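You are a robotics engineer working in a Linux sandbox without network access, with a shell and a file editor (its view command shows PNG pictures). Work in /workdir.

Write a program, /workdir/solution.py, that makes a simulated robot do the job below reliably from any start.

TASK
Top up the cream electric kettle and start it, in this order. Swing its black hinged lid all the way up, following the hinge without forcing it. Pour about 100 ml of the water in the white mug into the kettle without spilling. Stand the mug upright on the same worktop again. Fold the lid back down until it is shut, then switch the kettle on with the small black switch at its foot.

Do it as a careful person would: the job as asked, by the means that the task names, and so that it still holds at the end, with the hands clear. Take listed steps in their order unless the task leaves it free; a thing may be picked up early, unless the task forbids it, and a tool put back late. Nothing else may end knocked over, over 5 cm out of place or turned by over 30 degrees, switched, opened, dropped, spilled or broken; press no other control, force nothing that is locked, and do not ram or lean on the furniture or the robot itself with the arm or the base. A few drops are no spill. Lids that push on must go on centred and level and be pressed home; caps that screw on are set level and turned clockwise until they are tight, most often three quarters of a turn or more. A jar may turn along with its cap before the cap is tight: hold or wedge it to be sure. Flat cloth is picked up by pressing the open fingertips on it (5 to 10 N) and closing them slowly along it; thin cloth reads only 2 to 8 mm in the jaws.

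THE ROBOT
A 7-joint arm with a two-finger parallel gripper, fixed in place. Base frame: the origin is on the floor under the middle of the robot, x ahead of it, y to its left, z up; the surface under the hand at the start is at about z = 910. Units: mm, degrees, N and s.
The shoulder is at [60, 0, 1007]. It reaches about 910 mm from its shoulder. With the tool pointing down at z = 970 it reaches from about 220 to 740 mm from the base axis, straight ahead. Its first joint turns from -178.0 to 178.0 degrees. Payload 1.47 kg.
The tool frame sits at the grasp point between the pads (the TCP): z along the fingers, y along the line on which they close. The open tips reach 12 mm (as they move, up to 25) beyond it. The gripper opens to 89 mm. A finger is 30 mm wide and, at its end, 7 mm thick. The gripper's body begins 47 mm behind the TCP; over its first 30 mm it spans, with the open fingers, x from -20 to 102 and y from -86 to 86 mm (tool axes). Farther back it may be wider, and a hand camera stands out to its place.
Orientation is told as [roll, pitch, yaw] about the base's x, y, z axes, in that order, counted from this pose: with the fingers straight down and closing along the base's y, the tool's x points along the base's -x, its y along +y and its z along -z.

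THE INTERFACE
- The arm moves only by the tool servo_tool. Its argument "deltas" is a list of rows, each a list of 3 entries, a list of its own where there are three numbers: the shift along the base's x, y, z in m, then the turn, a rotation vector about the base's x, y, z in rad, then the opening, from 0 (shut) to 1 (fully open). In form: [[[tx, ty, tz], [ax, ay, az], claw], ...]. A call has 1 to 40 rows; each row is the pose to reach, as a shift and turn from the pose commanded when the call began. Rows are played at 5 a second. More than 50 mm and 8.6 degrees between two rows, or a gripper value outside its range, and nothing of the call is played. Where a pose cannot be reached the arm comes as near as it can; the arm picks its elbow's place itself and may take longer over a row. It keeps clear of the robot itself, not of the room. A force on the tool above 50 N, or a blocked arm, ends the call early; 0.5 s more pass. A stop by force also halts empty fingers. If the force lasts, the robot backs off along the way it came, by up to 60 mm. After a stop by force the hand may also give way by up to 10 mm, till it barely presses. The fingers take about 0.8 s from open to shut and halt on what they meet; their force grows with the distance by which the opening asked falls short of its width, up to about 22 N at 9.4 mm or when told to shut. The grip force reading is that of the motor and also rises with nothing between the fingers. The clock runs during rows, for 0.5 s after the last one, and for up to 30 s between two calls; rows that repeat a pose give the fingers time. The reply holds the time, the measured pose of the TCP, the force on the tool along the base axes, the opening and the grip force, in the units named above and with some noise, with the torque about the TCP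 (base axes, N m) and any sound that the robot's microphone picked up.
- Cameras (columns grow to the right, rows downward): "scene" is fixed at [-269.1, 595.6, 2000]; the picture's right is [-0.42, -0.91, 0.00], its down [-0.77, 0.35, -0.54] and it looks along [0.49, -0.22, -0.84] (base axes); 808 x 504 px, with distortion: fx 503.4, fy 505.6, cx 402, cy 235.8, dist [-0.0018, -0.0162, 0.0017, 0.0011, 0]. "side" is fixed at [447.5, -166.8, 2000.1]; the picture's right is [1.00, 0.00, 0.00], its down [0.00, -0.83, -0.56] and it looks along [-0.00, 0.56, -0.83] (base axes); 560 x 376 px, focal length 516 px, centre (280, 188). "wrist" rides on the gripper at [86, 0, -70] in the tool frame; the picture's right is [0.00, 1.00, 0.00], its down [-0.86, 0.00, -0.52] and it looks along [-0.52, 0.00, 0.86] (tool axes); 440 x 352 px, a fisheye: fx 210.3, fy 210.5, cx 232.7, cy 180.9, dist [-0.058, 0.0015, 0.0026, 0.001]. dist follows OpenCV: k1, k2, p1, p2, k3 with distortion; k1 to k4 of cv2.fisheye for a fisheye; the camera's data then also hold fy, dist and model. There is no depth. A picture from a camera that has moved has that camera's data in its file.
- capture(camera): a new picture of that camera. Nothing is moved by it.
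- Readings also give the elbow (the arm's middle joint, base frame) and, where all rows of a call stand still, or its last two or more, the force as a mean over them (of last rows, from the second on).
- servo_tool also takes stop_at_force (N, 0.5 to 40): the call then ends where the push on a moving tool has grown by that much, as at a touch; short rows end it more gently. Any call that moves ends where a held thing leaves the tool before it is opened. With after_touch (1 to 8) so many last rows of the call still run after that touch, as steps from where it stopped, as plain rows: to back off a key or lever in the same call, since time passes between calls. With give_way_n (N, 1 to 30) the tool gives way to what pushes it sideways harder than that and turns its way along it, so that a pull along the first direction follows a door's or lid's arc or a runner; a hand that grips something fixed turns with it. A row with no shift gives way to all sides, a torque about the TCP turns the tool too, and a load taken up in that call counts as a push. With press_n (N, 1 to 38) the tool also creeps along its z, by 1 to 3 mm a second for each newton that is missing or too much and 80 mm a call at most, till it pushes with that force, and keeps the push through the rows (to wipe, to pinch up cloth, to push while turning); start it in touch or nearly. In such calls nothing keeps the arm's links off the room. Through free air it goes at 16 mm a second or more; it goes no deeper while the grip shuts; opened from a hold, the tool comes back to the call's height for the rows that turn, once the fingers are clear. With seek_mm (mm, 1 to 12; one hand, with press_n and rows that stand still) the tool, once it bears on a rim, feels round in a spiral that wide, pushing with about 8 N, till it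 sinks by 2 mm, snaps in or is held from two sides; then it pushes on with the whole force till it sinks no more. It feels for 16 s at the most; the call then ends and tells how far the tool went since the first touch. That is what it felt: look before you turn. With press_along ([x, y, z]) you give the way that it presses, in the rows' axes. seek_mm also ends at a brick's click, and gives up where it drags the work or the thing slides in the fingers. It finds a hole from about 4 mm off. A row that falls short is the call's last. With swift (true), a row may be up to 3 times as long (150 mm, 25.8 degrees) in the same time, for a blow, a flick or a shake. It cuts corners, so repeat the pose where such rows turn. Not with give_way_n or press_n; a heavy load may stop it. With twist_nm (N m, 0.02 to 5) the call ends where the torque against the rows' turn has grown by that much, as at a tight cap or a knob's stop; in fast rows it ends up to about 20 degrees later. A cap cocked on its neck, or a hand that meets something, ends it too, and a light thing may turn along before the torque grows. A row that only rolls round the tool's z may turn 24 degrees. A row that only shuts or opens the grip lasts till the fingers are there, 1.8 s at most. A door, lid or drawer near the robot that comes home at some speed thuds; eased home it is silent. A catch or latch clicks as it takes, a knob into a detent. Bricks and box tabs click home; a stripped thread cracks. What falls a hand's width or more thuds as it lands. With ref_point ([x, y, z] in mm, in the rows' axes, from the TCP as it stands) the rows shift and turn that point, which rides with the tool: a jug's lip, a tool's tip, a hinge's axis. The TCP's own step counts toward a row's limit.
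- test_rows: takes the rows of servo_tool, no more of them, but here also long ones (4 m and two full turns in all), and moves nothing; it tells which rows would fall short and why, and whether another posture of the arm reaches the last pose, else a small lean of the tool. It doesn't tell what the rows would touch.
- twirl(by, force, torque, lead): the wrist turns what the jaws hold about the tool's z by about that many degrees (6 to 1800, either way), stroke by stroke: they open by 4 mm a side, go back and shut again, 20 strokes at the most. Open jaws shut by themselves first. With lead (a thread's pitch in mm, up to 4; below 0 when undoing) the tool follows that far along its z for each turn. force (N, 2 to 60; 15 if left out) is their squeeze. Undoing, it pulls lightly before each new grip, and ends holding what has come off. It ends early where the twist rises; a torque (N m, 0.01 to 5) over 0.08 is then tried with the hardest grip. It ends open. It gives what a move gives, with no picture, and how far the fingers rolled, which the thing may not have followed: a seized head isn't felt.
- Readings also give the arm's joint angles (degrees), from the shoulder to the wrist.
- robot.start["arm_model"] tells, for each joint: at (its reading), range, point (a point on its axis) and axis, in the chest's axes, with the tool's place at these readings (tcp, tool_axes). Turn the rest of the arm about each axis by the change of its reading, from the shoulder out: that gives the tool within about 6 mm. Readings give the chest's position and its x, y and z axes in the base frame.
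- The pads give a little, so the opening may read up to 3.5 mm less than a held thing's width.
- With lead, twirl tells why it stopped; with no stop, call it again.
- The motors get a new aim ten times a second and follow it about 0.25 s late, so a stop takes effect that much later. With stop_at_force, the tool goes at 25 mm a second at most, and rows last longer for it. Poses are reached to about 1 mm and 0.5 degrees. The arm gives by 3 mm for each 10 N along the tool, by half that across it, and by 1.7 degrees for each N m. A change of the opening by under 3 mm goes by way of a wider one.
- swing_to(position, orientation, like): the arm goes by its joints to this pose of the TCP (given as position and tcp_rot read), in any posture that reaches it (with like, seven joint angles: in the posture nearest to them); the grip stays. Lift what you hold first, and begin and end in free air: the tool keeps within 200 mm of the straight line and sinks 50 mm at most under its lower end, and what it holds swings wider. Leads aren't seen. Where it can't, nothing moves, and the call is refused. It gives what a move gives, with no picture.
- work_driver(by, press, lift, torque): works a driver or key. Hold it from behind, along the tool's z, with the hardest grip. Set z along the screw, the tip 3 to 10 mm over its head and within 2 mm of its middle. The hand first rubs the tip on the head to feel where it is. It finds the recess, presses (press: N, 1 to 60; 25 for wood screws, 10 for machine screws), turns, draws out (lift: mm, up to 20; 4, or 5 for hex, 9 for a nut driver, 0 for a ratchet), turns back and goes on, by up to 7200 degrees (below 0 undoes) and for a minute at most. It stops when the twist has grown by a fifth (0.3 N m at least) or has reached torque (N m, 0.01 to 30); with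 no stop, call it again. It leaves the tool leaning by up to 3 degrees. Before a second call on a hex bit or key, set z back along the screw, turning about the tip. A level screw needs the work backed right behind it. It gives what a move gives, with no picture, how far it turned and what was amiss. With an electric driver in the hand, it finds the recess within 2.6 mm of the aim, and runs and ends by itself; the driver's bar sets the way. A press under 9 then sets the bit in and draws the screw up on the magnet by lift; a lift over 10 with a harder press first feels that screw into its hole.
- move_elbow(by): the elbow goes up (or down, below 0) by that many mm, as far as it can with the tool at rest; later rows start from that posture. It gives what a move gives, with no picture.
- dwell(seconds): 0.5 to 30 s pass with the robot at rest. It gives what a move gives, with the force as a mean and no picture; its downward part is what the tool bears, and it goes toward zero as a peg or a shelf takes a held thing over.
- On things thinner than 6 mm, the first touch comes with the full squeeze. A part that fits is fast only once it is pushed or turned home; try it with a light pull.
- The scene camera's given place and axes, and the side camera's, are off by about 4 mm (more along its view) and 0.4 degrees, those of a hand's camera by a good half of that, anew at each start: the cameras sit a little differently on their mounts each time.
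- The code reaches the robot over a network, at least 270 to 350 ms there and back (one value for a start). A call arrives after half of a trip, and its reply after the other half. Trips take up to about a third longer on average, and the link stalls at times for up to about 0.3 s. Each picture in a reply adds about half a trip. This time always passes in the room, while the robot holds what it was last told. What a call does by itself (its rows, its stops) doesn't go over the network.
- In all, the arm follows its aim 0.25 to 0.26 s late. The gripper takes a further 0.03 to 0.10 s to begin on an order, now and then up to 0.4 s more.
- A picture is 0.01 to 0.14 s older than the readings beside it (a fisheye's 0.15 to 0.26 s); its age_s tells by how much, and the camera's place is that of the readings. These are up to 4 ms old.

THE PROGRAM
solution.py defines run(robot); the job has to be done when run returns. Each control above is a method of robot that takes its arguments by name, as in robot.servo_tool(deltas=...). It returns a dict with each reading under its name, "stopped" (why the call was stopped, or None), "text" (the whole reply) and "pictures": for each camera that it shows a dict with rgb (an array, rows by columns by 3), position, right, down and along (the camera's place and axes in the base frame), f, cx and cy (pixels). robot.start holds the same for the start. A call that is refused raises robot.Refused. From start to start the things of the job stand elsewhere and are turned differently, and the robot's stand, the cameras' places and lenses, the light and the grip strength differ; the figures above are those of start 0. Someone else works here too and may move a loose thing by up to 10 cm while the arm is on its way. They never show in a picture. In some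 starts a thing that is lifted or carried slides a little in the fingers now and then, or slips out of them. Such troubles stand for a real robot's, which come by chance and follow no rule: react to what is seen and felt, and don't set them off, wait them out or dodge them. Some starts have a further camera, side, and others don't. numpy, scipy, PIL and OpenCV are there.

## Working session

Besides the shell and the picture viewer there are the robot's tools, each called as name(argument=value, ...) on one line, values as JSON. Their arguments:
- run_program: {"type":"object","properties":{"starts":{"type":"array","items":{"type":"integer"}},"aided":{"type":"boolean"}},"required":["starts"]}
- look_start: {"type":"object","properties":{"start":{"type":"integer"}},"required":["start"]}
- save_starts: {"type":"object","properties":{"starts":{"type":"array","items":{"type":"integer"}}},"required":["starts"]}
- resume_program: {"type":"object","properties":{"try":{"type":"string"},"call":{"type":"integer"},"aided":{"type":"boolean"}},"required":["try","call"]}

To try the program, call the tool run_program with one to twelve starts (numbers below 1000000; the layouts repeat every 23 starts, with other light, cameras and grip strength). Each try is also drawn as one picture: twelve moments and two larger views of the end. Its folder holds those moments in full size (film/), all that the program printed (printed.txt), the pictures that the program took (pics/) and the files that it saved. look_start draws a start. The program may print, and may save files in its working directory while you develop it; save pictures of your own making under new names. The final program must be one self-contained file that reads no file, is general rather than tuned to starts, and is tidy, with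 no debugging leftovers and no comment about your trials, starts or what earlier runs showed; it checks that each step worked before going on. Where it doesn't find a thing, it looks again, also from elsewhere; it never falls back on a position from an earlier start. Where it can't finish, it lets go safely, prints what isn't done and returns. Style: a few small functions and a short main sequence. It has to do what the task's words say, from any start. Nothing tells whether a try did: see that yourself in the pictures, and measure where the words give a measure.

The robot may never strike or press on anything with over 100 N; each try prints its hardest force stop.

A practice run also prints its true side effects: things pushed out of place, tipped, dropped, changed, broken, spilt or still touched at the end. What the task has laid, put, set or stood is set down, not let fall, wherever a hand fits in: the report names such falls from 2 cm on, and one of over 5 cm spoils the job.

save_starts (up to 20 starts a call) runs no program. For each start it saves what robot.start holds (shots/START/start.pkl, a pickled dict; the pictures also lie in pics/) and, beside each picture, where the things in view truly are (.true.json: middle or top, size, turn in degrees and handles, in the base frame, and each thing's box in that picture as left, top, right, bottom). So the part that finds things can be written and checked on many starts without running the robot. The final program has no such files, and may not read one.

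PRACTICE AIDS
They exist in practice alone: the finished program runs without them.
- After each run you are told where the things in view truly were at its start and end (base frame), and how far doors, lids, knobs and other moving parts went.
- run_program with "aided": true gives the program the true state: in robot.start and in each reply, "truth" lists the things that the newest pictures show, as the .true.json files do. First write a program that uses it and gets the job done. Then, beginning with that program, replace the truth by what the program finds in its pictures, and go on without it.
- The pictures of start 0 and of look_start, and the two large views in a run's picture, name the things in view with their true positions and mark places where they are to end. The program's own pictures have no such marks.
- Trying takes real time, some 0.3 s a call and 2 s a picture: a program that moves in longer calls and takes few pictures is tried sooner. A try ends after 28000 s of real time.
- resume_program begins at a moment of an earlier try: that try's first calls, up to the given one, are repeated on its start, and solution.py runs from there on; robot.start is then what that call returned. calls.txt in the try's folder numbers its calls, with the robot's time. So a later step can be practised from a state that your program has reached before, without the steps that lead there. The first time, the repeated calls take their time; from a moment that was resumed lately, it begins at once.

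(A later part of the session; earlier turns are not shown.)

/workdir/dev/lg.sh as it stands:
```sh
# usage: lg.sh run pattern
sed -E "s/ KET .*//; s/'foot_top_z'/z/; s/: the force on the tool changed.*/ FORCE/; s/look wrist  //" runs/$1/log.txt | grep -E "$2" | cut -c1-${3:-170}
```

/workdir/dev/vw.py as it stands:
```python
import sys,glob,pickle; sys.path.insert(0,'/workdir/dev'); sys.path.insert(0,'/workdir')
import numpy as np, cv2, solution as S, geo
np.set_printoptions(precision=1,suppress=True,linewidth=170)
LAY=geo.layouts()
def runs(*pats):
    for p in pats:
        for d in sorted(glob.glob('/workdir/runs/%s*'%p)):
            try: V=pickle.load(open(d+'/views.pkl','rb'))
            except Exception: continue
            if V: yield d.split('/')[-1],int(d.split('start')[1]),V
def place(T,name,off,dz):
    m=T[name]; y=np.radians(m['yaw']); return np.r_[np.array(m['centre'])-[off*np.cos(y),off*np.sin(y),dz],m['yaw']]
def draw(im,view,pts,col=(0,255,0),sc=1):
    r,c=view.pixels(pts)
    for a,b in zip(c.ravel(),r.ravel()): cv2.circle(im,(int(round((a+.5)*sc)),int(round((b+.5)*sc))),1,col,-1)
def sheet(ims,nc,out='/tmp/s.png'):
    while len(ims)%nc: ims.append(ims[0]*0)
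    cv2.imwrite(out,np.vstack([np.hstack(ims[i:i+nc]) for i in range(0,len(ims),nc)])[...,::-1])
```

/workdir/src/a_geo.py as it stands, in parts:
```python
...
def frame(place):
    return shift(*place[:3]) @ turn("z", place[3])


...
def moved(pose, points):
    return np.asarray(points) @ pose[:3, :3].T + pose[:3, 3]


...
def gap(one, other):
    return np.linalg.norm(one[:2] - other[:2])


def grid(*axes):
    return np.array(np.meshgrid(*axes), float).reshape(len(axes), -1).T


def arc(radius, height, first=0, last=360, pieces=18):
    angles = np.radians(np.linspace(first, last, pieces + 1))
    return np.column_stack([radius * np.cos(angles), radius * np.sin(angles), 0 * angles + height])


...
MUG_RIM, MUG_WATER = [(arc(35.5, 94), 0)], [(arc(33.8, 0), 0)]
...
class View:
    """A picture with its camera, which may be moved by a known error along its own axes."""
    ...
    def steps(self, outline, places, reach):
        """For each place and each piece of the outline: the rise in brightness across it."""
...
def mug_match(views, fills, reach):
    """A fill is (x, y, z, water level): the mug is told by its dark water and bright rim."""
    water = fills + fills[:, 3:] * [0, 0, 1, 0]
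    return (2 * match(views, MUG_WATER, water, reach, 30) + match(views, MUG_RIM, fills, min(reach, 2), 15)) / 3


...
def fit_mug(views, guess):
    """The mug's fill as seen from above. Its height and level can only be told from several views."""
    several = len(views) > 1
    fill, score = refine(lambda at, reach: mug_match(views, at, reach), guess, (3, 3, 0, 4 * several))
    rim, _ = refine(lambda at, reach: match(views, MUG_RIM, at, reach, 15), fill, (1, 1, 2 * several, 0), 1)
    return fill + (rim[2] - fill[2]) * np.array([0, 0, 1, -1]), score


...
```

View /workdir/runs/023_start119/film.png

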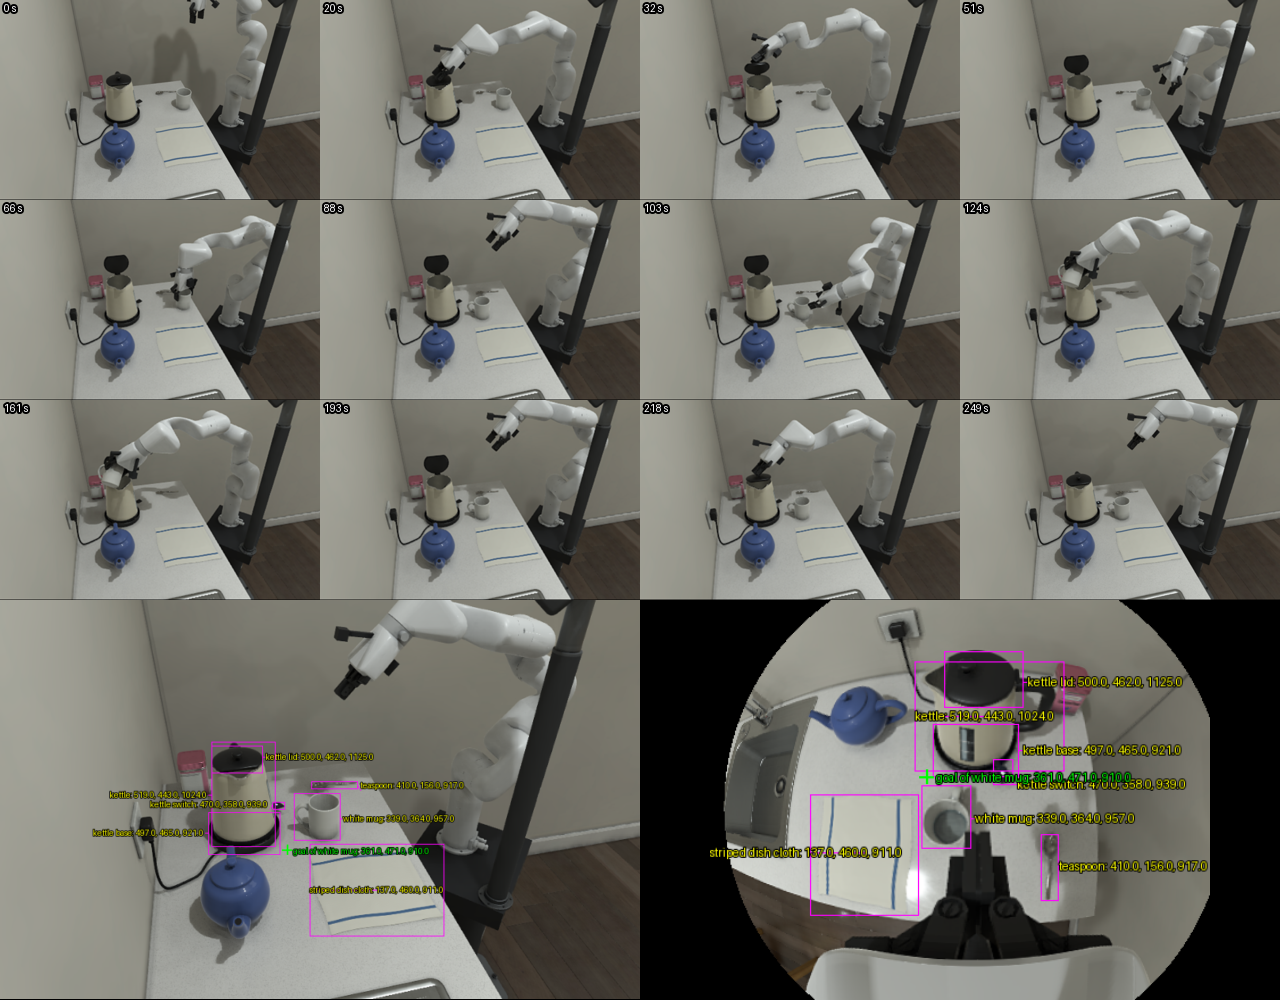

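run_program(starts=[46000,46001,92002,138003,230005,345006,460007,575009,690014,805018], aided=true)

```text
start 46000: the program ran to its end; ended at 243 s after 113 calls; force stops 0; side effects: none; picture: runs/024_start46000/film.png
truly, at the start (base frame, mm): kettle lid middle [534.0, 499.0, 1125.0], turned to -0.0 degrees (shut 0.0, open 82.0); white mug middle [354.0, 286.0, 957.0], turned 65.0 degrees; kettle middle [554.0, 479.0, 1024.0], turned -45.0 degrees; right wash counter worktop top [396.0, 506.0, 910.0], turned -45.0 degrees; kettle switch middle [503.0, 393.0, 948.0], turned to 0.0 degrees (shut 0.0, open 14.0)
truly, at the end (base frame, mm): kettle lid middle [535.0, 498.0, 1125.0], turned to -0.0 degrees (shut 0.0, open 82.0); white mug middle [355.0, 394.0, 957.0], turned 35.0 degrees; kettle middle [555.0, 478.0, 1024.0], turned -44.0 degrees; right wash counter worktop top [396.0, 506.0, 910.0], turned -45.0 degrees; kettle switch middle [505.0, 394.0, 939.0], turned to 14.0 degrees (shut 0.0, open 14.0); teaspoon middle [445.0, 191.0, 917.0], turned 45.0 degrees; kettle base middle [532.0, 501.0, 921.0], turned -45.0 degrees; striped dish cloth middle [172.0, 495.0, 911.0]
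truly, parts that move: kettle lid turns from 0 (shut) to 82 (open) degrees: -0 at the start, -0 to 82 on the way, -0 at the end; kettle switch turns from 0 (shut) to 14 (open) degrees: 0 at the start, 0 to 14 on the way, 14 at the end; top wash counter drawer slides from 0 (shut) to 475 (open) mm: 0 at the start, 0 to 0 on the way, 0 at the end; second wash counter drawer slides from 0 (shut) to 475 (open) mm: 0 at the start, 0 to 0 on the way, 0 at the end
Poured about 104 ml.

start 46001: the program ran to its end; ended at 119 s after 60 calls; force stops 0; side effects: none; picture: runs/024_start46001/film.png
truly, at the start (base frame, mm): kettle lid middle [534.0, 499.0, 1125.0], turned to -0.0 degrees (shut 0.0, open 82.0); white mug middle [319.0, 284.0, 957.0], turned 100.0 degrees; kettle middle [554.0, 479.0, 1024.0], turned -45.0 degrees; right wash counter worktop top [396.0, 506.0, 910.0], turned -45.0 degrees; kettle switch middle [503.0, 393.0, 948.0], turned to 0.0 degrees (shut 0.0, open 14.0); teaspoon middle [445.0, 191.0, 917.0], turned 45.0 degrees
truly, at the end (base frame, mm): kettle lid middle [570.0, 464.0, 1182.0], turned to 82.0 degrees (shut 0.0, open 82.0); white mug middle [368.0, 414.0, 957.0], turned 30.0 degrees; kettle middle [554.0, 479.0, 1024.0], turned -45.0 degrees; right wash counter worktop top [396.0, 506.0, 910.0], turned -45.0 degrees; kettle switch middle [503.0, 393.0, 948.0], turned to 0.0 degrees (shut 0.0, open 14.0); striped dish cloth middle [172.0, 495.0, 911.0]; teaspoon middle [445.0, 191.0, 917.0], turned 45.0 degrees; teapot lid middle [370.0, 719.0, 1039.0], turned -45.0 degrees; kettle base middle [532.0, 501.0, 921.0], turned -45.0 degrees; top wash counter drawer middle [391.0, 422.0, 787.0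], slid to 0.0 (shut 0.0, open 475.0); teapot middle [367.0, 721.0, 969.0], turned -45.0 degrees
truly, parts that move: kettle lid turns from 0 (shut) to 82 (open) degrees: -0 at the start, -0 to 82 on the way, 82 at the end; kettle switch turns from 0 (shut) to 14 (open) degrees: 0 at the start, 0 to 0 on the way, 0 at the end; top wash counter drawer slides from 0 (shut) to 475 (open) mm: 0 at the start, 0 to 0 on the way, 0 at the end; second wash counter drawer slides from 0 (shut) to 475 (open) mm: 0 at the start, 0 to 0 on the way, 0 at the end
Not done: pour the water and stand the mug; shut the lid; switch the kettle on (stopped in row 10: the held thing left the tool; the commanded pose is now the measured one).

start 92002: the program ran to its end; ended at 248 s after 111 calls; force stops 0; side effects: none; picture: runs/024_start92002/film.png
truly, at the start (base frame, mm): kettle lid middle [605.0, 499.0, 1125.0], turned to -0.0 degrees (shut 0.0, open 82.0); white mug middle [352.0, 258.0, 957.0], turned -101.0 degrees; kettle middle [625.0, 478.0, 1024.0], turned -45.0 degrees; right wash counter worktop top [467.0, 506.0, 910.0], turned -45.0 degrees; kettle switch middle [573.0, 393.0, 948.0], turned to 0.0 degrees (shut 0.0, open 14.0)
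truly, at the end (base frame, mm): kettle lid middle [606.0, 499.0, 1125.0], turned to -0.0 degrees (shut 0.0, open 82.0); white mug middle [443.0, 405.0, 957.0], turned 27.0 degrees; kettle middle [626.0, 479.0, 1024.0], turned -45.0 degrees; right wash counter worktop top [467.0, 506.0, 910.0], turned -45.0 degrees; kettle switch middle [575.0, 395.0, 939.0], turned to 14.0 degrees (shut 0.0, open 14.0); teaspoon middle [516.0, 191.0, 917.0], turned 45.0 degrees; kettle base middle [603.0, 501.0, 921.0], turned -45.0 degrees; striped dish cloth middle [243.0, 495.0, 911.0]
truly, parts that move: kettle lid turns from 0 (shut) to 82 (open) degrees: -0 at the start, -0 to 82 on the way, -0 at the end; kettle switch turns from 0 (shut) to 14 (open) degrees: 0 at the start, 0 to 14 on the way, 14 at the end; top wash counter drawer slides from 0 (shut) to 475 (open) mm: 0 at the start, 0 to 0 on the way, 0 at the end; second wash counter drawer slides from 0 (shut) to 475 (open) mm: 0 at the start, 0 to 0 on the way, 0 at the end
Poured about 109 ml.

start 138003: the program ran to its end; ended at 244 s after 111 calls; force stops 0; side effects: none; picture: runs/024_start138003/film.png
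truly, at the start (base frame, mm): kettle lid middle [534.0, 499.0, 1125.0], turned to -0.0 degrees (shut 0.0, open 82.0); white mug middle [321.0, 336.0, 957.0], turned -149.0 degrees; kettle middle [554.0, 479.0, 1024.0], turned -45.0 degrees; right wash counter worktop top [396.0, 506.0, 910.0], turned -45.0 degrees; kettle switch middle [503.0, 393.0, 948.0], turned to 0.0 degrees (shut 0.0, open 14.0); teaspoon middle [445.0, 191.0, 917.0], turned 45.0 degrees
truly, at the end (base frame, mm): kettle lid middle [535.0, 499.0, 1125.0], turned to -0.0 degrees (shut 0.0, open 82.0); white mug middle [372.0, 402.0, 957.0], turned 25.0 degrees; kettle middle [554.0, 479.0, 1024.0], turned -45.0 degrees; right wash counter worktop top [396.0, 506.0, 910.0], turned -45.0 degrees; kettle switch middle [503.0, 395.0, 939.0], turned to 14.0 degrees (shut 0.0, open 14.0); teaspoon middle [445.0, 191.0, 917.0], turned 45.0 degrees; striped dish cloth middle [172.0, 495.0, 911.0]; kettle base middle [532.0, 501.0, 921.0], turned -45.0 degrees
truly, parts that move: kettle lid turns from 0 (shut) to 82 (open) degrees: -0 at the start, -0 to 82 on the way, -0 at the end; kettle switch turns from 0 (shut) to 14 (open) degrees: 0 at the start, 0 to 14 on the way, 14 at the end; top wash counter drawer slides from 0 (shut) to 475 (open) mm: 0 at the start, 0 to 0 on the way, 0 at the end; second wash counter drawer slides from 0 (shut) to 475 (open) mm: 0 at the start, 0 to 0 on the way, 0 at the end
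Poured about 110 ml.

start 230005: the program ran to its end; ended at 252 s after 113 calls; force stops 0; side effects: none; picture: runs/024_start230005/film.png
truly, at the start (base frame, mm): kettle lid middle [570.0, 534.0, 1125.0], turned to -0.0 degrees (shut 0.0, open 82.0); white mug middle [470.0, 340.0, 957.0], turned -121.0 degrees; kettle middle [589.0, 514.0, 1024.0], turned -45.0 degrees; right wash counter worktop top [432.0, 541.0, 910.0], turned -45.0 degrees; kettle switch middle [538.0, 428.0, 948.0], turned to 0.0 degrees (shut 0.0, open 14.0); teaspoon middle [481.0, 226.0, 917.0], turned 45.0 degrees
truly, at the end (base frame, mm): kettle lid middle [571.0, 533.0, 1125.0], turned to -0.0 degrees (shut 0.0, open 82.0); white mug middle [409.0, 436.0, 957.0], turned 25.0 degrees; kettle middle [590.0, 513.0, 1024.0], turned -44.0 degrees; right wash counter worktop top [432.0, 541.0, 910.0], turned -45.0 degrees; kettle switch middle [540.0, 429.0, 939.0], turned to 14.0 degrees (shut 0.0, open 14.0); teaspoon middle [481.0, 226.0, 917.0], turned 45.0 degrees; kettle base middle [567.0, 536.0, 921.0], turned -45.0 degrees; striped dish cloth middle [208.0, 530.0, 911.0]
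truly, parts that move: kettle lid turns from 0 (shut) to 82 (open) degrees: -0 at the start, -0 to 82 on the way, -0 at the end; kettle switch turns from 0 (shut) to 14 (open) degrees: 0 at the start, 0 to 14 on the way, 14 at the end; top wash counter drawer slides from 0 (shut) to 475 (open) mm: 0 at the start, 0 to 0 on the way, 0 at the end; second wash counter drawer slides from 0 (shut) to 475 (open) mm: 0 at the start, 0 to 0 on the way, 0 at the end
Poured about 106 ml.

start 345006: the program ran to its end; ended at 252 s after 111 calls; force stops 0; side effects: none; picture: runs/024_start345006/film.png
truly, at the start (base frame, mm): kettle lid middle [534.0, 428.0, 1125.0], turned to -0.0 degrees (shut 0.0, open 82.0); white mug middle [427.0, 217.0, 957.0], turned -139.0 degrees; kettle middle [554.0, 408.0, 1024.0], turned -45.0 degrees; right wash counter worktop top [396.0, 435.0, 910.0], turned -45.0 degrees; kettle switch middle [503.0, 323.0, 948.0], turned to 0.0 degrees (shut 0.0, open 14.0); striped dish cloth middle [172.0, 424.0, 911.0]
truly, at the end (base frame, mm): kettle lid middle [534.0, 426.0, 1125.0], turned to -0.0 degrees (shut 0.0, open 82.0); white mug middle [372.0, 325.0, 957.0], turned 31.0 degrees; kettle middle [554.0, 407.0, 1024.0], turned -43.0 degrees; right wash counter worktop top [396.0, 435.0, 910.0], turned -45.0 degrees; kettle switch middle [506.0, 321.0, 939.0], turned to 14.0 degrees (shut 0.0, open 14.0); teaspoon middle [445.0, 120.0, 917.0], turned 45.0 degrees; kettle base middle [532.0, 430.0, 921.0], turned -45.0 degrees; striped dish cloth middle [172.0, 424.0, 911.0]
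truly, parts that move: kettle lid turns from 0 (shut) to 82 (open) degrees: -0 at the start, -0 to 82 on the way, -0 at the end; kettle switch turns from 0 (shut) to 14 (open) degrees: 0 at the start, 0 to 14 on the way, 14 at the end; top wash counter drawer slides from 0 (shut) to 475 (open) mm: 0 at the start, 0 to 0 on the way, 0 at the end; second wash counter drawer slides from 0 (shut) to 475 (open) mm: 0 at the start, 0 to 0 on the way, 0 at the end
Poured about 110 ml.

start 460007: the program ran to its end; ended at 77 s after 44 calls; force stops 0; side effects: none; picture: runs/024_start460007/film.png
truly, at the start (base frame, mm): kettle lid middle [534.0, 499.0, 1125.0], turned to -0.0 degrees (shut 0.0, open 82.0); white mug middle [262.0, 273.0, 957.0], turned 73.0 degrees; kettle middle [554.0, 479.0, 1024.0], turned -45.0 degrees; right wash counter worktop top [396.0, 506.0, 910.0], turned -45.0 degrees; kettle switch middle [503.0, 393.0, 948.0], turned to 0.0 degrees (shut 0.0, open 14.0)
truly, at the end (base frame, mm): kettle lid middle [569.0, 464.0, 1182.0], turned to 81.7 degrees (shut 0.0, open 82.0); white mug middle [262.0, 273.0, 957.0], turned 73.0 degrees; kettle middle [554.0, 479.0, 1024.0], turned -45.0 degrees; right wash counter worktop top [396.0, 506.0, 910.0], turned -45.0 degrees; kettle switch middle [503.0, 393.0, 948.0], turned to 0.0 degrees (shut 0.0, open 14.0)
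truly, parts that move: kettle lid turns from 0 (shut) to 82 (open) degrees: -0 at the start, -0 to 82 on the way, 81.7 at the end; kettle switch turns from 0 (shut) to 14 (open) degrees: 0 at the start, 0 to 0 on the way, 0 at the end; top wash counter drawer slides from 0 (shut) to 475 (open) mm: 0 at the start, 0 to 0 on the way, 0 at the end
Not done: pour the water and stand the mug; shut the lid; switch the kettle on (no upright mug is in sight).

start 575009: the program ran to its end; ended at 247 s after 110 calls; force stops 0; side effects: none; picture: runs/024_start575009/film.png
truly, at the start (base frame, mm): kettle lid middle [731.0, 24.0, 1125.0], turned to -0.0 degrees (shut 0.0, open 82.0); white mug middle [405.0, 54.0, 957.0], turned 128.0 degrees; kettle middle [730.0, -4.0, 1024.0], turned -90.0 degrees; right wash counter worktop top [638.0, 127.0, 910.0], turned -90.0 degrees; kettle switch middle [633.0, -28.0, 948.0], turned to 0.0 degrees (shut 0.0, open 14.0); teaspoon middle [450.0, -130.0, 917.0], turned 0.0 degrees
truly, at the end (base frame, mm): kettle lid middle [731.0, 24.0, 1125.0], turned to -0.0 degrees (shut 0.0, open 82.0); white mug middle [550.0, 72.0, 957.0], turned -16.0 degrees; kettle middle [731.0, -4.0, 1024.0], turned -89.0 degrees; right wash counter worktop top [638.0, 127.0, 910.0], turned -90.0 degrees; kettle switch middle [636.0, -29.0, 939.0], turned to 14.0 degrees (shut 0.0, open 14.0); teaspoon middle [450.0, -130.0, 917.0], turned 0.0 degrees; kettle base middle [730.0, 28.0, 921.0], turned -90.0 degrees; striped dish cloth middle [472.0, 278.0, 911.0]
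truly, parts that move: kettle lid turns from 0 (shut) to 82 (open) degrees: -0 at the start, -0 to 82 on the way, -0 at the end; kettle switch turns from 0 (shut) to 14 (open) degrees: 0 at the start, 0 to 14 on the way, 14 at the end; top wash counter drawer slides from 0 (shut) to 475 (open) mm: 0 at the start, 0 to 0 on the way, 0 at the end; second wash counter drawer slides from 0 (shut) to 475 (open) mm: 0 at the start, 0 to 0 on the way, 0 at the end
Poured about 96 ml.

start 690014: the program ran to its end; ended at 250 s after 112 calls; force stops 0; side effects: none; picture: runs/024_start690014/film.png
truly, at the start (base frame, mm): kettle lid middle [499.0, 534.0, 1125.0], turned to -0.0 degrees (shut 0.0, open 82.0); white mug middle [331.0, 373.0, 957.0], turned -64.0 degrees; kettle middle [518.0, 514.0, 1024.0], turned -45.0 degrees; right wash counter worktop top [361.0, 541.0, 910.0], turned -45.0 degrees; kettle switch middle [467.0, 429.0, 948.0], turned to 0.0 degrees (shut 0.0, open 14.0)
truly, at the end (base frame, mm): kettle lid middle [499.0, 534.0, 1125.0], turned to -0.0 degrees (shut 0.0, open 82.0); white mug middle [339.0, 438.0, 957.0], turned 12.0 degrees; kettle middle [518.0, 514.0, 1024.0], turned -45.0 degrees; right wash counter worktop top [361.0, 541.0, 910.0], turned -45.0 degrees; kettle switch middle [467.0, 430.0, 939.0], turned to 14.0 degrees (shut 0.0, open 14.0); teaspoon middle [410.0, 226.0, 917.0], turned 45.0 degrees; striped dish cloth middle [137.0, 530.0, 911.0]; kettle base middle [496.0, 536.0, 921.0], turned -45.0 degrees
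truly, parts that move: kettle lid turns from 0 (shut) to 82 (open) degrees: -0 at the start, -0 to 82 on the way, -0 at the end; kettle switch turns from 0 (shut) to 14 (open) degrees: 0 at the start, 0 to 14 on the way, 14 at the end; top wash counter drawer slides from 0 (shut) to 475 (open) mm: 0 at the start, 0 to 0 on the way, 0 at the end; second wash counter drawer slides from 0 (shut) to 475 (open) mm: 0 at the start, 0 to 0 on the way, 0 at the end
Poured about 104 ml.

start 805018: the program ran to its end; ended at 257 s after 114 calls; force stops 0; side effects: none; picture: runs/024_start805018/film.png
truly, at the start (base frame, mm): kettle lid middle [605.0, 499.0, 1125.0], turned to -0.0 degrees (shut 0.0, open 82.0); white mug middle [498.0, 307.0, 957.0], turned -160.0 degrees; kettle middle [625.0, 478.0, 1024.0], turned -45.0 degrees; right wash counter worktop top [467.0, 506.0, 910.0], turned -45.0 degrees; kettle switch middle [573.0, 393.0, 948.0], turned to 0.0 degrees (shut 0.0, open 14.0)
truly, at the end (base frame, mm): kettle lid middle [605.0, 498.0, 1125.0], turned to -0.0 degrees (shut 0.0, open 82.0); white mug middle [440.0, 403.0, 957.0], turned 27.0 degrees; kettle middle [625.0, 478.0, 1024.0], turned -45.0 degrees; right wash counter worktop top [467.0, 506.0, 910.0], turned -45.0 degrees; kettle switch middle [574.0, 394.0, 938.0], turned to 14.0 degrees (shut 0.0, open 14.0); teaspoon middle [516.0, 191.0, 917.0], turned 45.0 degrees; striped dish cloth middle [243.0, 495.0, 911.0]; kettle base middle [602.0, 501.0, 921.0], turned -45.0 degrees
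truly, parts that move: kettle lid turns from 0 (shut) to 82 (open) degrees: -0 at the start, -0 to 82 on the way, -0 at the end; kettle switch turns from 0 (shut) to 14 (open) degrees: 0 at the start, 0 to 14 on the way, 14 at the end
Poured about 109 ml.
```

```bash
cd /workdir && sh dev/lg.sh 024_start46001 "^#(5[2-9]|6)" 330; echo; grep -A100 "^#25 " runs/024_start460007/log.txt | grep -E "spot_mug|fit_mug|handle_yaw|MUG" | sed -E 's/ in tool.*//' | cut -c1-150
```

```text
#6 survey/grip 10.9 e [0.3 -0.2 0.3] q 44 -34 5 114 -2 58 7 F -0.14 -0.17 0.3 T -0.01 0.01 0.0 w 88.6  
#52  MUG [354.3 395.3 910.0] 29.0 in tool [7.5 11.1 141.0] {'tilt': 0, z: [910.0, 1005.0]}
#53 top_up/look_from 101.1 e [0.2 0.1 0.3] q 66 -16 14 137 -60 59 -72 F -0.6 -0.3 -0.3 T 0.01 0.02 -0.02 w 88.8  
#54  MUG [354.3 395.3 910.0] 29.0 in tool [5.9 7.7 112.3] {'tilt': 0, z: [910.0, 1005.0]}
#55 pour_from/take_mug 106.1 e [0.8 -0.5 -0.4] q 60 -8 9 136 -71 50 -66 F 0.2 -0.1 0.6 T 0.03 -0.01 -0.04 w 88.8  
#56 take_mug/grip 107.8 e [0.5 -0.3 0.0] q 60 -8 9 136 -71 50 -67 F -0.24 0.12 -0.06 T -0.01 0.0 -0.03 w 77.6   HELD [5.3 8.0 32.7] tilt 0 z [910.0, 1005.0]
#57 take_mug/carry 109.6 e [0.4 -0.1 0.2] q 60 -9 9 135 -68 50 -70 F 0.6 -0.1 -4.4 T 0.0 0.02 0.01 w 77.6   HELD [5.1 7.9 31.5] tilt 0 z [928.0, 1023.0]
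#58 pour_from/carry 112.4 e [0.3 -0.4 -76.7] q 61 -16 9 127 -57 57 -87 F -0.4 0.8 -0.4 T 0.01 0.04 0.01 w 0.3 stopped in row 10: the held thing left the tool; the commanded pose is now the measured one |stopped in row 10: the held thing left the tool; the commanded pose is now the measured one  MOVED white mug [370.0, 404.0, 976
#59 let_go/grip 114.1 e [0.0 -0.1 -1.1] q 61 -16 9 127 -57 57 -87 F -0.19 0.23 0.0 T 0.01 0.01 0.03 w 43.8  
#60 let_go 118.8 e [-0.4 0.2 -1.6] q 65 -22 16 124 -50 69 -90 F -0.5 -0.3 -0.5 T -0.03 0.03 0.01 w 43.8  

#27 look wrist   MUG [256.7 255.8 910.0] 73.0
     spot_mug -> ([259.0 258.7 910.8 47.5] 0.50)
#30 look wrist   MUG [256.7 255.8 910.0] 73.0
     spot_mug -> ([290.2 156.0 910.8 47.5] 0.56)
#32 look wrist   MUG [256.7 255.8 910.0] 73.0
#34 look wrist   MUG [256.7 255.8 910.0] 73.0
#36 look wrist   MUG [256.7 255.8 910.0] 73.0
     fit_mug -> ([289.3 158.2 914.2 41.8] 0.03)
     handle_yaw -> (-45 0.01)
#39 look wrist   MUG [256.7 255.8 910.0] 73.0
     spot_mug -> ([259.0 258.7 910.8 47.5] 0.50)
#42 look wrist   MUG [256.7 255.8 910.0] 73.0
     spot_mug -> ([259.0 258.7 910.8 47.5] 0.50)
```

```bash
cd /workdir && cat > dev/b11.py <<'E'
from vw import *
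ims=[]
for name,st,V in runs('024_start460007'):
    for n,who,pose,err,shot,T in V:
        if ('find_mug' in who) and len(ims)<4:
            print(n,who); ims.append(cv2.resize(shot['rgb'],None,fx=1.7,fy=1.7,interpolation=cv2.INTER_CUBIC))
sheet(ims,2)
E
python dev/b11.py
```

```text
27 find_mug/survey
30 find_mug/survey
32 find_mug/look_from
34 find_mug/look_from
```

View /tmp/s.png

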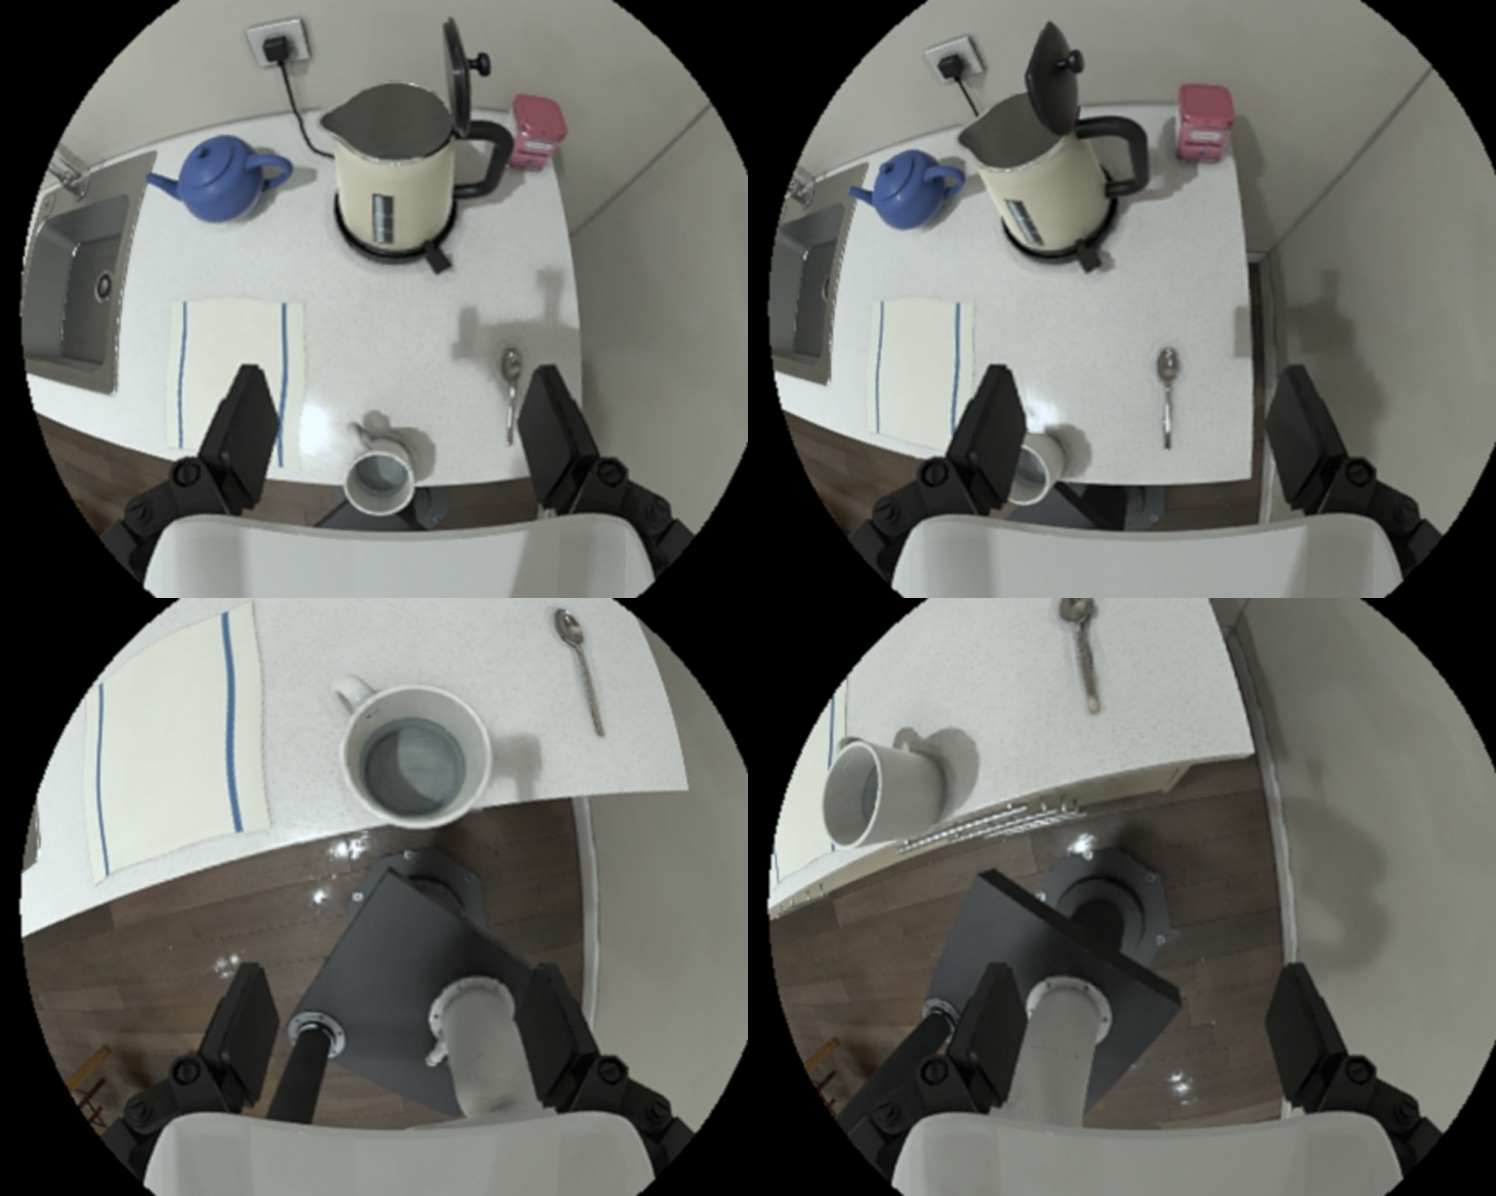

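```bash
cd /workdir && cat > dev/b12.py <<'E'
from vw import *
out=[]
for name,st,V in runs('019','02'):
    K=LAY[st%23]; kettle=np.r_[K[0],K[1]]; seen=0
    for n,who,pose,err,shot,T in V:
        if 'find_mug' in who and pose[2,3]>1240 and 'white mug' in T:
            m=place(T,'white mug',18,47); v=S.View(shot,err)
            sp=S.moved(S.frame(kettle),S.grid(range(-300,300,5),range(-480,-60,5),0)); F=np.c_[sp,np.full(len(sp),47.5)]
            sc=S.mug_match([v],F,4); near=np.linalg.norm(sp[:,:2]-m[:2],axis=1)<15; far=np.linalg.norm(sp[:,:2]-m[:2],axis=1)>30
            loc=S.moved(np.linalg.inv(S.frame(kettle)),sp); j=np.flatnonzero(far)[sc[far].argmax()]; ins=far&(loc[:,1]>-400); j2=np.flatnonzero(ins)[sc[ins].argmax()]
            out.append((sc[near].max(),name[4:],n,S.moved(np.linalg.inv(S.frame(kettle)),m[:3])[:2].round(),'false %.2f'%sc[j],loc[j,:2].round(),'inside %.2f'%sc[j2],loc[j2,:2].round()))
out.sort(key=lambda o:o[0]); print(len(out))
for o in out[:12]: print('%.2f'%o[0],*o[1:])
print('max false inside',sorted(o[6] for o in out)[-5:], 'median true',out[len(out)//2][0])
print([S.moved(np.linalg.inv(S.frame(np.r_[K,y])),M)[:2].round().tolist() for K,y,M,_ in LAY])
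E
python dev/b12.py; grep -h "fit_mug" runs/02[2-4]*/log.txt | sed -E 's/.* ([0-9.]+)\] ([-0-9.]+)\)/\2/' | sort -n | tr '\n' ' '; echo;  grep -h "handle_yaw" runs/02[2-4]*/log.txt | sed -E 's/.* ([-0-9.]+)\)/\1/' | sort -n | tr '\n' ' '
```

```text
50
0.19 start460007 30 [ -21. -368.] false 0.54 [  75. -415.] inside 0.53 [  30. -340.]
0.51 start460007 39 [ -21. -368.] false 0.45 [  30. -105.] inside 0.45 [  30. -105.]
0.53 start460007 42 [ -21. -368.] false 0.49 [ 40. -90.] inside 0.49 [ 40. -90.]
0.54 start460007 27 [ -21. -368.] false 0.46 [ 40. -90.] inside 0.46 [ 40. -90.]
0.78 start92002 27 [ -15. -334.] false 0.49 [ 40. -95.] inside 0.49 [ 40. -95.]
0.80 start46001 46 [ -51. -200.] false 0.49 [ 40. -95.] inside 0.49 [ 40. -95.]
0.80 start108 44 [ -47. -201.] false 0.49 [ 40. -95.] inside 0.49 [ 40. -95.]
0.81 start805018 50 [ -52. -201.] false 0.51 [ -40. -415.] inside 0.48 [ 45. -85.]
0.81 start103 23 [  57. -219.] false 0.47 [ -25. -420.] inside 0.47 [ 40. -95.]
0.82 start110 45 [ -51. -198.] false 0.48 [ -25. -425.] inside 0.47 [ 40. -90.]
0.83 start138003 46 [ -49. -198.] false 0.49 [ 40. -90.] inside 0.49 [ 40. -90.]
0.83 start575009 46 [ -50. -198.] false 0.53 [  10. -415.] inside 0.46 [-205. -265.]
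max false inside ['inside 0.50', 'inside 0.50', 'inside 0.50', 'inside 0.51', 'inside 0.53'] median true 0.86188513
[[33.0, -295.0], [18.0, -314.0], [-16.0, -335.0], [-28.0, -248.0], [9.0, -331.0], [66.0, -190.0], [78.0, -207.0], [-21.0, -368.0], [9.0, -323.0], [-12.0, -314.0], [-17.0, -190.0], [57.0, -219.0], [-33.0, -186.0], [42.0, -287.0], [-18.0, -226.0], [-9.0, -193.0], [-40.0, -295.0], [22.0, -329.0], [71.0, -195.0], [-60.0, -230.0], [-55.0, -159.0], [-41.0, -237.0], [5.0, -250.0]]
0.03 0.29 0.32 0.35 0.38 0.38 0.38 0.39 0.39 0.39 0.40 0.40 0.41 0.41 0.46 0.46 0.46 0.46 0.48 0.48 0.48 0.49 0.49 0.50 0.50 0.50 0.50 0.51 0.51 0.51 0.52 0.52 0.52 0.52 0.52 0.52 0.52 0.53 0.53 0.53 0.53 0.53 0.53 0.53 0.54 0.54 0.54 0.54 0.54 0.54 0.55 0.55 0.56 0.56 0.56 0.56 0.56 0.57 0.57 0.57 0.58 
0.01 0.22 0.23 0.30 0.31 0.32 0.33 0.34 0.34 0.35 0.35 0.36 0.38 0.39 0.39 0.40 0.43 0.43 0.43 0.43 0.44 0.45 0.45 0.45 0.46 0.46 0.47 0.47 0.48 0.48 0.49 0.50 0.50 0.52 0.52 0.52 0.56 0.56 0.60 0.61 0.62 
```

```bash
cd /workdir && cat > dev/b13.py <<'E'
from vw import *
SH=S.MUG_WATER[0][0]; SH=((SH[1:]+SH[:-1])/2)[:,:2]
def occ(views,fills,reach,con=30):
    water=fills+fills[:,3:]*[0,0,1,0]; sc=0
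    for v in views:
        sight=v.eye-water[:,:3]; lean=sight[:,:2]/sight[:,2:]*(95-fills[:,3:])
        hidden=lean@SH.T>-(lean**2).sum(1)[:,None]/2+100
        rim=v.steps(S.MUG_RIM,fills,min(reach,2)); w=np.where(hidden,v.steps([(S.arc(34.5,94),0)],fills,min(reach,3)),v.steps(S.MUG_WATER,water,reach))
        sc=sc+(2*np.tanh(w/con).mean(-1)+np.tanh(rim/15).mean(-1))/3
    return sc/len(views)
for nm,fn in (('cur',S.mug_match),('occ',occ)):
  out=[]
  for name,st,V in runs('019','02'):
    K=LAY[st%23]; kettle=np.r_[K[0],K[1]]
    for n,who,pose,err,shot,T in V:
        if ('find_mug' in who or 'find_kettle' in who) and pose[2,3]>1240 and 'white mug' in T:
            m=place(T,'white mug',18,47); v=S.View(shot,err)
            if n>70 and 'find_kettle' in who: continue
            loc=S.grid(range(-300,300,5),range(-400,-60,5),0); loc=loc[np.hypot(*loc[:,:2].T)>125]
            sp=S.moved(S.frame(kettle),loc); F=np.c_[sp,np.full(len(sp),47.5)]
            sc=fn([v],F,4); d=np.linalg.norm(sp[:,:2]-m[:2],axis=1); j=np.flatnonzero(d>30)[sc[d>30].argmax()]
            out.append((round(sc[d<15].max(),2),round(sc[j],2),name[9:],n,loc[j,:2].tolist(),round(d[sc.argmax()])))
  print(nm,len(out)); print(*[(float(o[0]),float(o[1]),*o[2:]) for o in sorted(out)[:8]],sep='\n'); print('false',[(float(o[1]),o[4]) for o in sorted(out,key=lambda o:-o[1])[:6]],'med',np.median([o[:2] for o in out],0))
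# false scores of the close fits
rng=np.random.default_rng(0); A=[];Bc=[]
for name,st,V in runs('024','023'):
    for i,(n,who,pose,err,shot,T) in enumerate(V):
        if 'shift_mug' in who:
            m=place(T,'white mug',18,47)
            for k in range(12):
                a=rng.uniform(0,6.3); r=rng.uniform(8,100); g=np.r_[m[:2]+r*np.array([np.cos(a),np.sin(a)]),910,47]
                f,s=S.fit_mug([S.View(shot,err)],g); A.append((r,S.gap(f,m),S.gap(f,g),s))
                if k<6: f,s=S.fit_mug([S.View(x[4],x[3]) for x in V[i-3:i]],g); Bc.append((r,S.gap(f,m),S.gap(f,g),s))
for X in (np.array(A),np.array(Bc)):
    bad=X[:,1]>4; print('wrong fits',bad.sum(),'top',X[bad][np.argsort(-X[bad,3])[:6]].round(2).tolist(),'right min',X[~bad,3].min())
E
time python dev/b13.py
```

```text
cur 77
(0.1899999976158142, 0.5299999713897705, '460007', 30, [30.0, -340.0], 58)
(0.5, 0.4699999988079071, '460007', 7, [-185.0, -275.0], 5)
(0.5099999904632568, 0.3799999952316284, '460007', 39, [60.0, -270.0], 5)
(0.5299999713897705, 0.46000000834465027, '460007', 42, [-190.0, -270.0], 5)
(0.5400000214576721, 0.44999998807907104, '460007', 27, [-190.0, -265.0], 5)
(0.7400000095367432, 0.41999998688697815, '112', 7, [-175.0, -285.0], 6)
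(0.7599999904632568, 0.49000000953674316, '92002', 7, [-185.0, -285.0], 5)
(0.7699999809265137, 0.44999998807907104, '103', 6, [-180.0, -280.0], 4)
false [(0.5299999713897705, [30.0, -340.0]), (0.5099999904632568, [-75.0, -260.0]), (0.5, [-75.0, -260.0]), (0.49000000953674316, [-185.0, -275.0]), (0.49000000953674316, [-185.0, -285.0]), (0.47999998927116394, [-185.0, -275.0])] med [0.9 0.5]
occ 77
(0.3700000047683716, 0.6000000238418579, '460007', 30, [35.0, -330.0], 68)
(0.6600000262260437, 0.46000000834465027, '460007', 39, [-140.0, -400.0], 5)
(0.7599999904632568, 0.46000000834465027, '112', 44, [-175.0, -275.0], 6)
(0.7599999904632568, 0.5600000023841858, '460007', 7, [40.0, -400.0], 5)
(0.7699999809265137, 0.4099999964237213, '112', 26, [-175.0, -280.0], 5)
(0.7699999809265137, 0.5099999904632568, '46001', 46, [-185.0, -275.0], 1)
(0.7799999713897705, 0.4399999976158142, '112', 7, [-160.0, -295.0], 5)
(0.7799999713897705, 0.44999998807907104, '230005', 7, [10.0, -400.0], 6)
false [(0.6000000238418579, [35.0, -330.0]), (0.5600000023841858, [-185.0, -280.0]), (0.5600000023841858, [40.0, -400.0]), (0.5600000023841858, [-185.0, -270.0]), (0.550000011920929, [10.0, -400.0]), (0.5400000214576721, [-195.0, -270.0])] med [0.9 0.5]
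wrong fits 137 top [[19.43, 18.46, 6.06, 0.38], [19.67, 19.01, 1.67, 0.36], [12.79, 5.61, 7.32, 0.3], [8.03, 6.04, 8.51, 0.3], [15.99, 19.29, 6.15, 0.29], [21.38, 15.79, 9.49, 0.29]] right min 0.3104409873485565
wrong fits 66 top [[18.36, 10.6, 13.09, 0.35], [24.81, 12.57, 12.66, 0.28], [21.83, 13.67, 10.4, 0.26], [13.39, 8.95, 5.0, 0.25], [30.23, 36.47, 7.53, 0.25], [37.95, 30.85, 7.18, 0.23]] right min 0.4299013614654541
real	0m52.927s
user	0m46.362s
sys	0m6.723s
```

```bash
cd /workdir && cat > dev/b14.py <<'E'
from vw import *
SH=S.MUG_WATER[0][0]; SH=((SH[1:]+SH[:-1])/2)[:,:2]
cur=S.mug_match
def skip(views,fills,reach):
    water=fills+fills[:,3:]*[0,0,1,0]; sc=0
    for v in views:
        sight=v.eye-water[:,:3]; lean=sight[:,:2]/sight[:,2:]*(95-fills[:,3:])
        shown=np.linalg.norm(SH+lean[:,None],axis=-1)<36.5
        w=np.tanh(v.steps(S.MUG_WATER,water,reach)/30); rim=np.tanh(v.steps(S.MUG_RIM,fills,min(reach,2))/15)
        sc=sc+(np.where(shown,w,rim).mean(-1)*2+rim.mean(-1))/3
    return sc/len(views)
def half(views,fills,reach):
    water=fills+fills[:,3:]*[0,0,1,0]; sc=0
    for v in views:
        sight=v.eye-water[:,:3]; lean=sight[:,:2]/sight[:,2:]*(95-fills[:,3:])
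        shown=np.linalg.norm(SH+lean[:,None],axis=-1)<36.5
        w=np.tanh(v.steps(S.MUG_WATER,water,reach)/30); rim=np.tanh(v.steps(S.MUG_RIM,fills,min(reach,2))/15)
        sc=sc+((w*shown).sum(-1)/np.maximum(shown.sum(-1),5)+rim.mean(-1))/2
    return sc/len(views)
for nm,fn in(('cur',cur),('skip',skip),('half',half)):
  S.mug_match=fn; rng=np.random.default_rng(0); A=[];Bc=[];O=[]
  for name,st,V in runs('024','023','022'):
    K=LAY[st%23]; kettle=np.r_[K[0],K[1]]
    for i,(n,who,pose,err,shot,T) in enumerate(V):
        if 'white mug' not in T: continue
        m=place(T,'white mug',18,47)
        if 'find_mug' in who and pose[2,3]>1240:
            loc=S.grid(range(-300,300,5),range(-400,-60,5),0); loc=loc[np.hypot(*loc[:,:2].T)>125]
            sp=S.moved(S.frame(kettle),loc); sc=fn([S.View(shot,err)],np.c_[sp,np.full(len(sp),47.5)],4); d=np.linalg.norm(sp[:,:2]-m[:2],axis=1); O.append((sc[d<15].max(),sc[d>30].max()))
        if 'shift_mug' in who:
            for k in range(12):
                a=rng.uniform(0,6.3); r=rng.uniform(8,50) if k>2 else rng.uniform(0,5); g=np.r_[m[:2]+r*np.array([np.cos(a),np.sin(a)]),910,47]
                f,s=S.fit_mug([S.View(shot,err)],g); A.append((r,S.gap(f,m),S.gap(f,g),s,f[2],f[3]))
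                if k<7: f,s=S.fit_mug([S.View(x[4],x[3]) for x in V[i-3:i]],g); Bc.append((r,S.gap(f,m),S.gap(f,g),s,f[2],f[3]))
  O=np.array(O); print(nm,'overview true',np.sort(O[:,0])[:6].round(2).tolist(),'false',np.sort(O[:,1])[-4:].round(2).tolist())
  for X in (np.array(A),np.array(Bc)):
    bad=X[:,1]>4; g=X[:,0]<5.1; print('   wrong',bad.sum(),np.sort(X[bad,3])[-4:].round(2).tolist(),'right',np.sort(X[g,3])[:3].round(2).tolist(),'err %.1f max %.1f'%(X[g,1].mean(),X[g,1].max()),'z %.1f+-%.1f level %.1f+-%.1f'%(X[g,4].mean(),X[g,4].std(),X[g,5].mean(),X[g,5].std()),np.percentile(X[g,5],[0,100]))
E
time python dev/b14.py
```

```text
cur overview true [0.1899999976158142, 0.5099999904632568, 0.5299999713897705, 0.5400000214576721, 0.7799999713897705, 0.800000011920929] false [0.47999998927116394, 0.47999998927116394, 0.5099999904632568, 0.5299999713897705]
   wrong 168 [0.35, 0.36, 0.36, 0.38] right [0.3, 0.32, 0.33] err 1.7 max 7.3 z 910.0+-0.0 level 47.0+-0.0 [47. 47.]
   wrong 71 [0.26, 0.27, 0.28, 0.33] right [0.49, 0.49, 0.49] err 0.8 max 1.6 z 910.6+-0.4 level 47.3+-1.0 [45. 50.]
skip overview true [0.3799999952316284, 0.6499999761581421, 0.7900000214576721, 0.7900000214576721, 0.800000011920929, 0.800000011920929] false [0.550000011920929, 0.5600000023841858, 0.5600000023841858, 0.6100000143051147]
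   wrong 167 [0.56, 0.6, 0.6, 0.64] right [0.54, 0.55, 0.55] err 1.6 max 4.6 z 910.0+-0.0 level 47.0+-0.0 [47. 47.]
   wrong 68 [0.28, 0.29, 0.3, 0.31] right [0.65, 0.65, 0.65] err 0.9 max 1.5 z 910.6+-0.5 level 46.8+-1.3 [43.8 49.4]
half overview true [0.35, 0.56, 0.75, 0.77, 0.78, 0.81] false [0.5, 0.51, 0.51, 0.56]
   wrong 173 [0.45, 0.45, 0.47, 0.48] right [0.43, 0.43, 0.43] err 2.1 max 7.3 z 910.0+-0.0 level 47.0+-0.0 [47. 47.]
   wrong 68 [0.3, 0.3, 0.31, 0.31] right [0.61, 0.61, 0.61] err 0.9 max 1.7 z 910.6+-0.4 level 46.5+-0.5 [45.4 47.5]
real	1m52.789s
user	1m47.069s
sys	0m5.790s
```

```bash
cd /workdir && cat > dev/b11.py <<'E'
from vw import *
ims=[]
for name,st,V in runs('024'):
    for n,who,pose,err,shot,T in V:
        if 'shift_mug' in who and len(ims)<8:
            v=S.View(shot,err); m=place(T,'white mug',18,47); im=shot['rgb'].copy(); draw(im,v,S.arc(35.5,94)+m[:3]); draw(im,v,S.arc(33.8,47)+m[:3],(255,0,0)); ims.append(im)
sheet(ims,4)
E
python dev/b11.py
```

```text
(no output)
```

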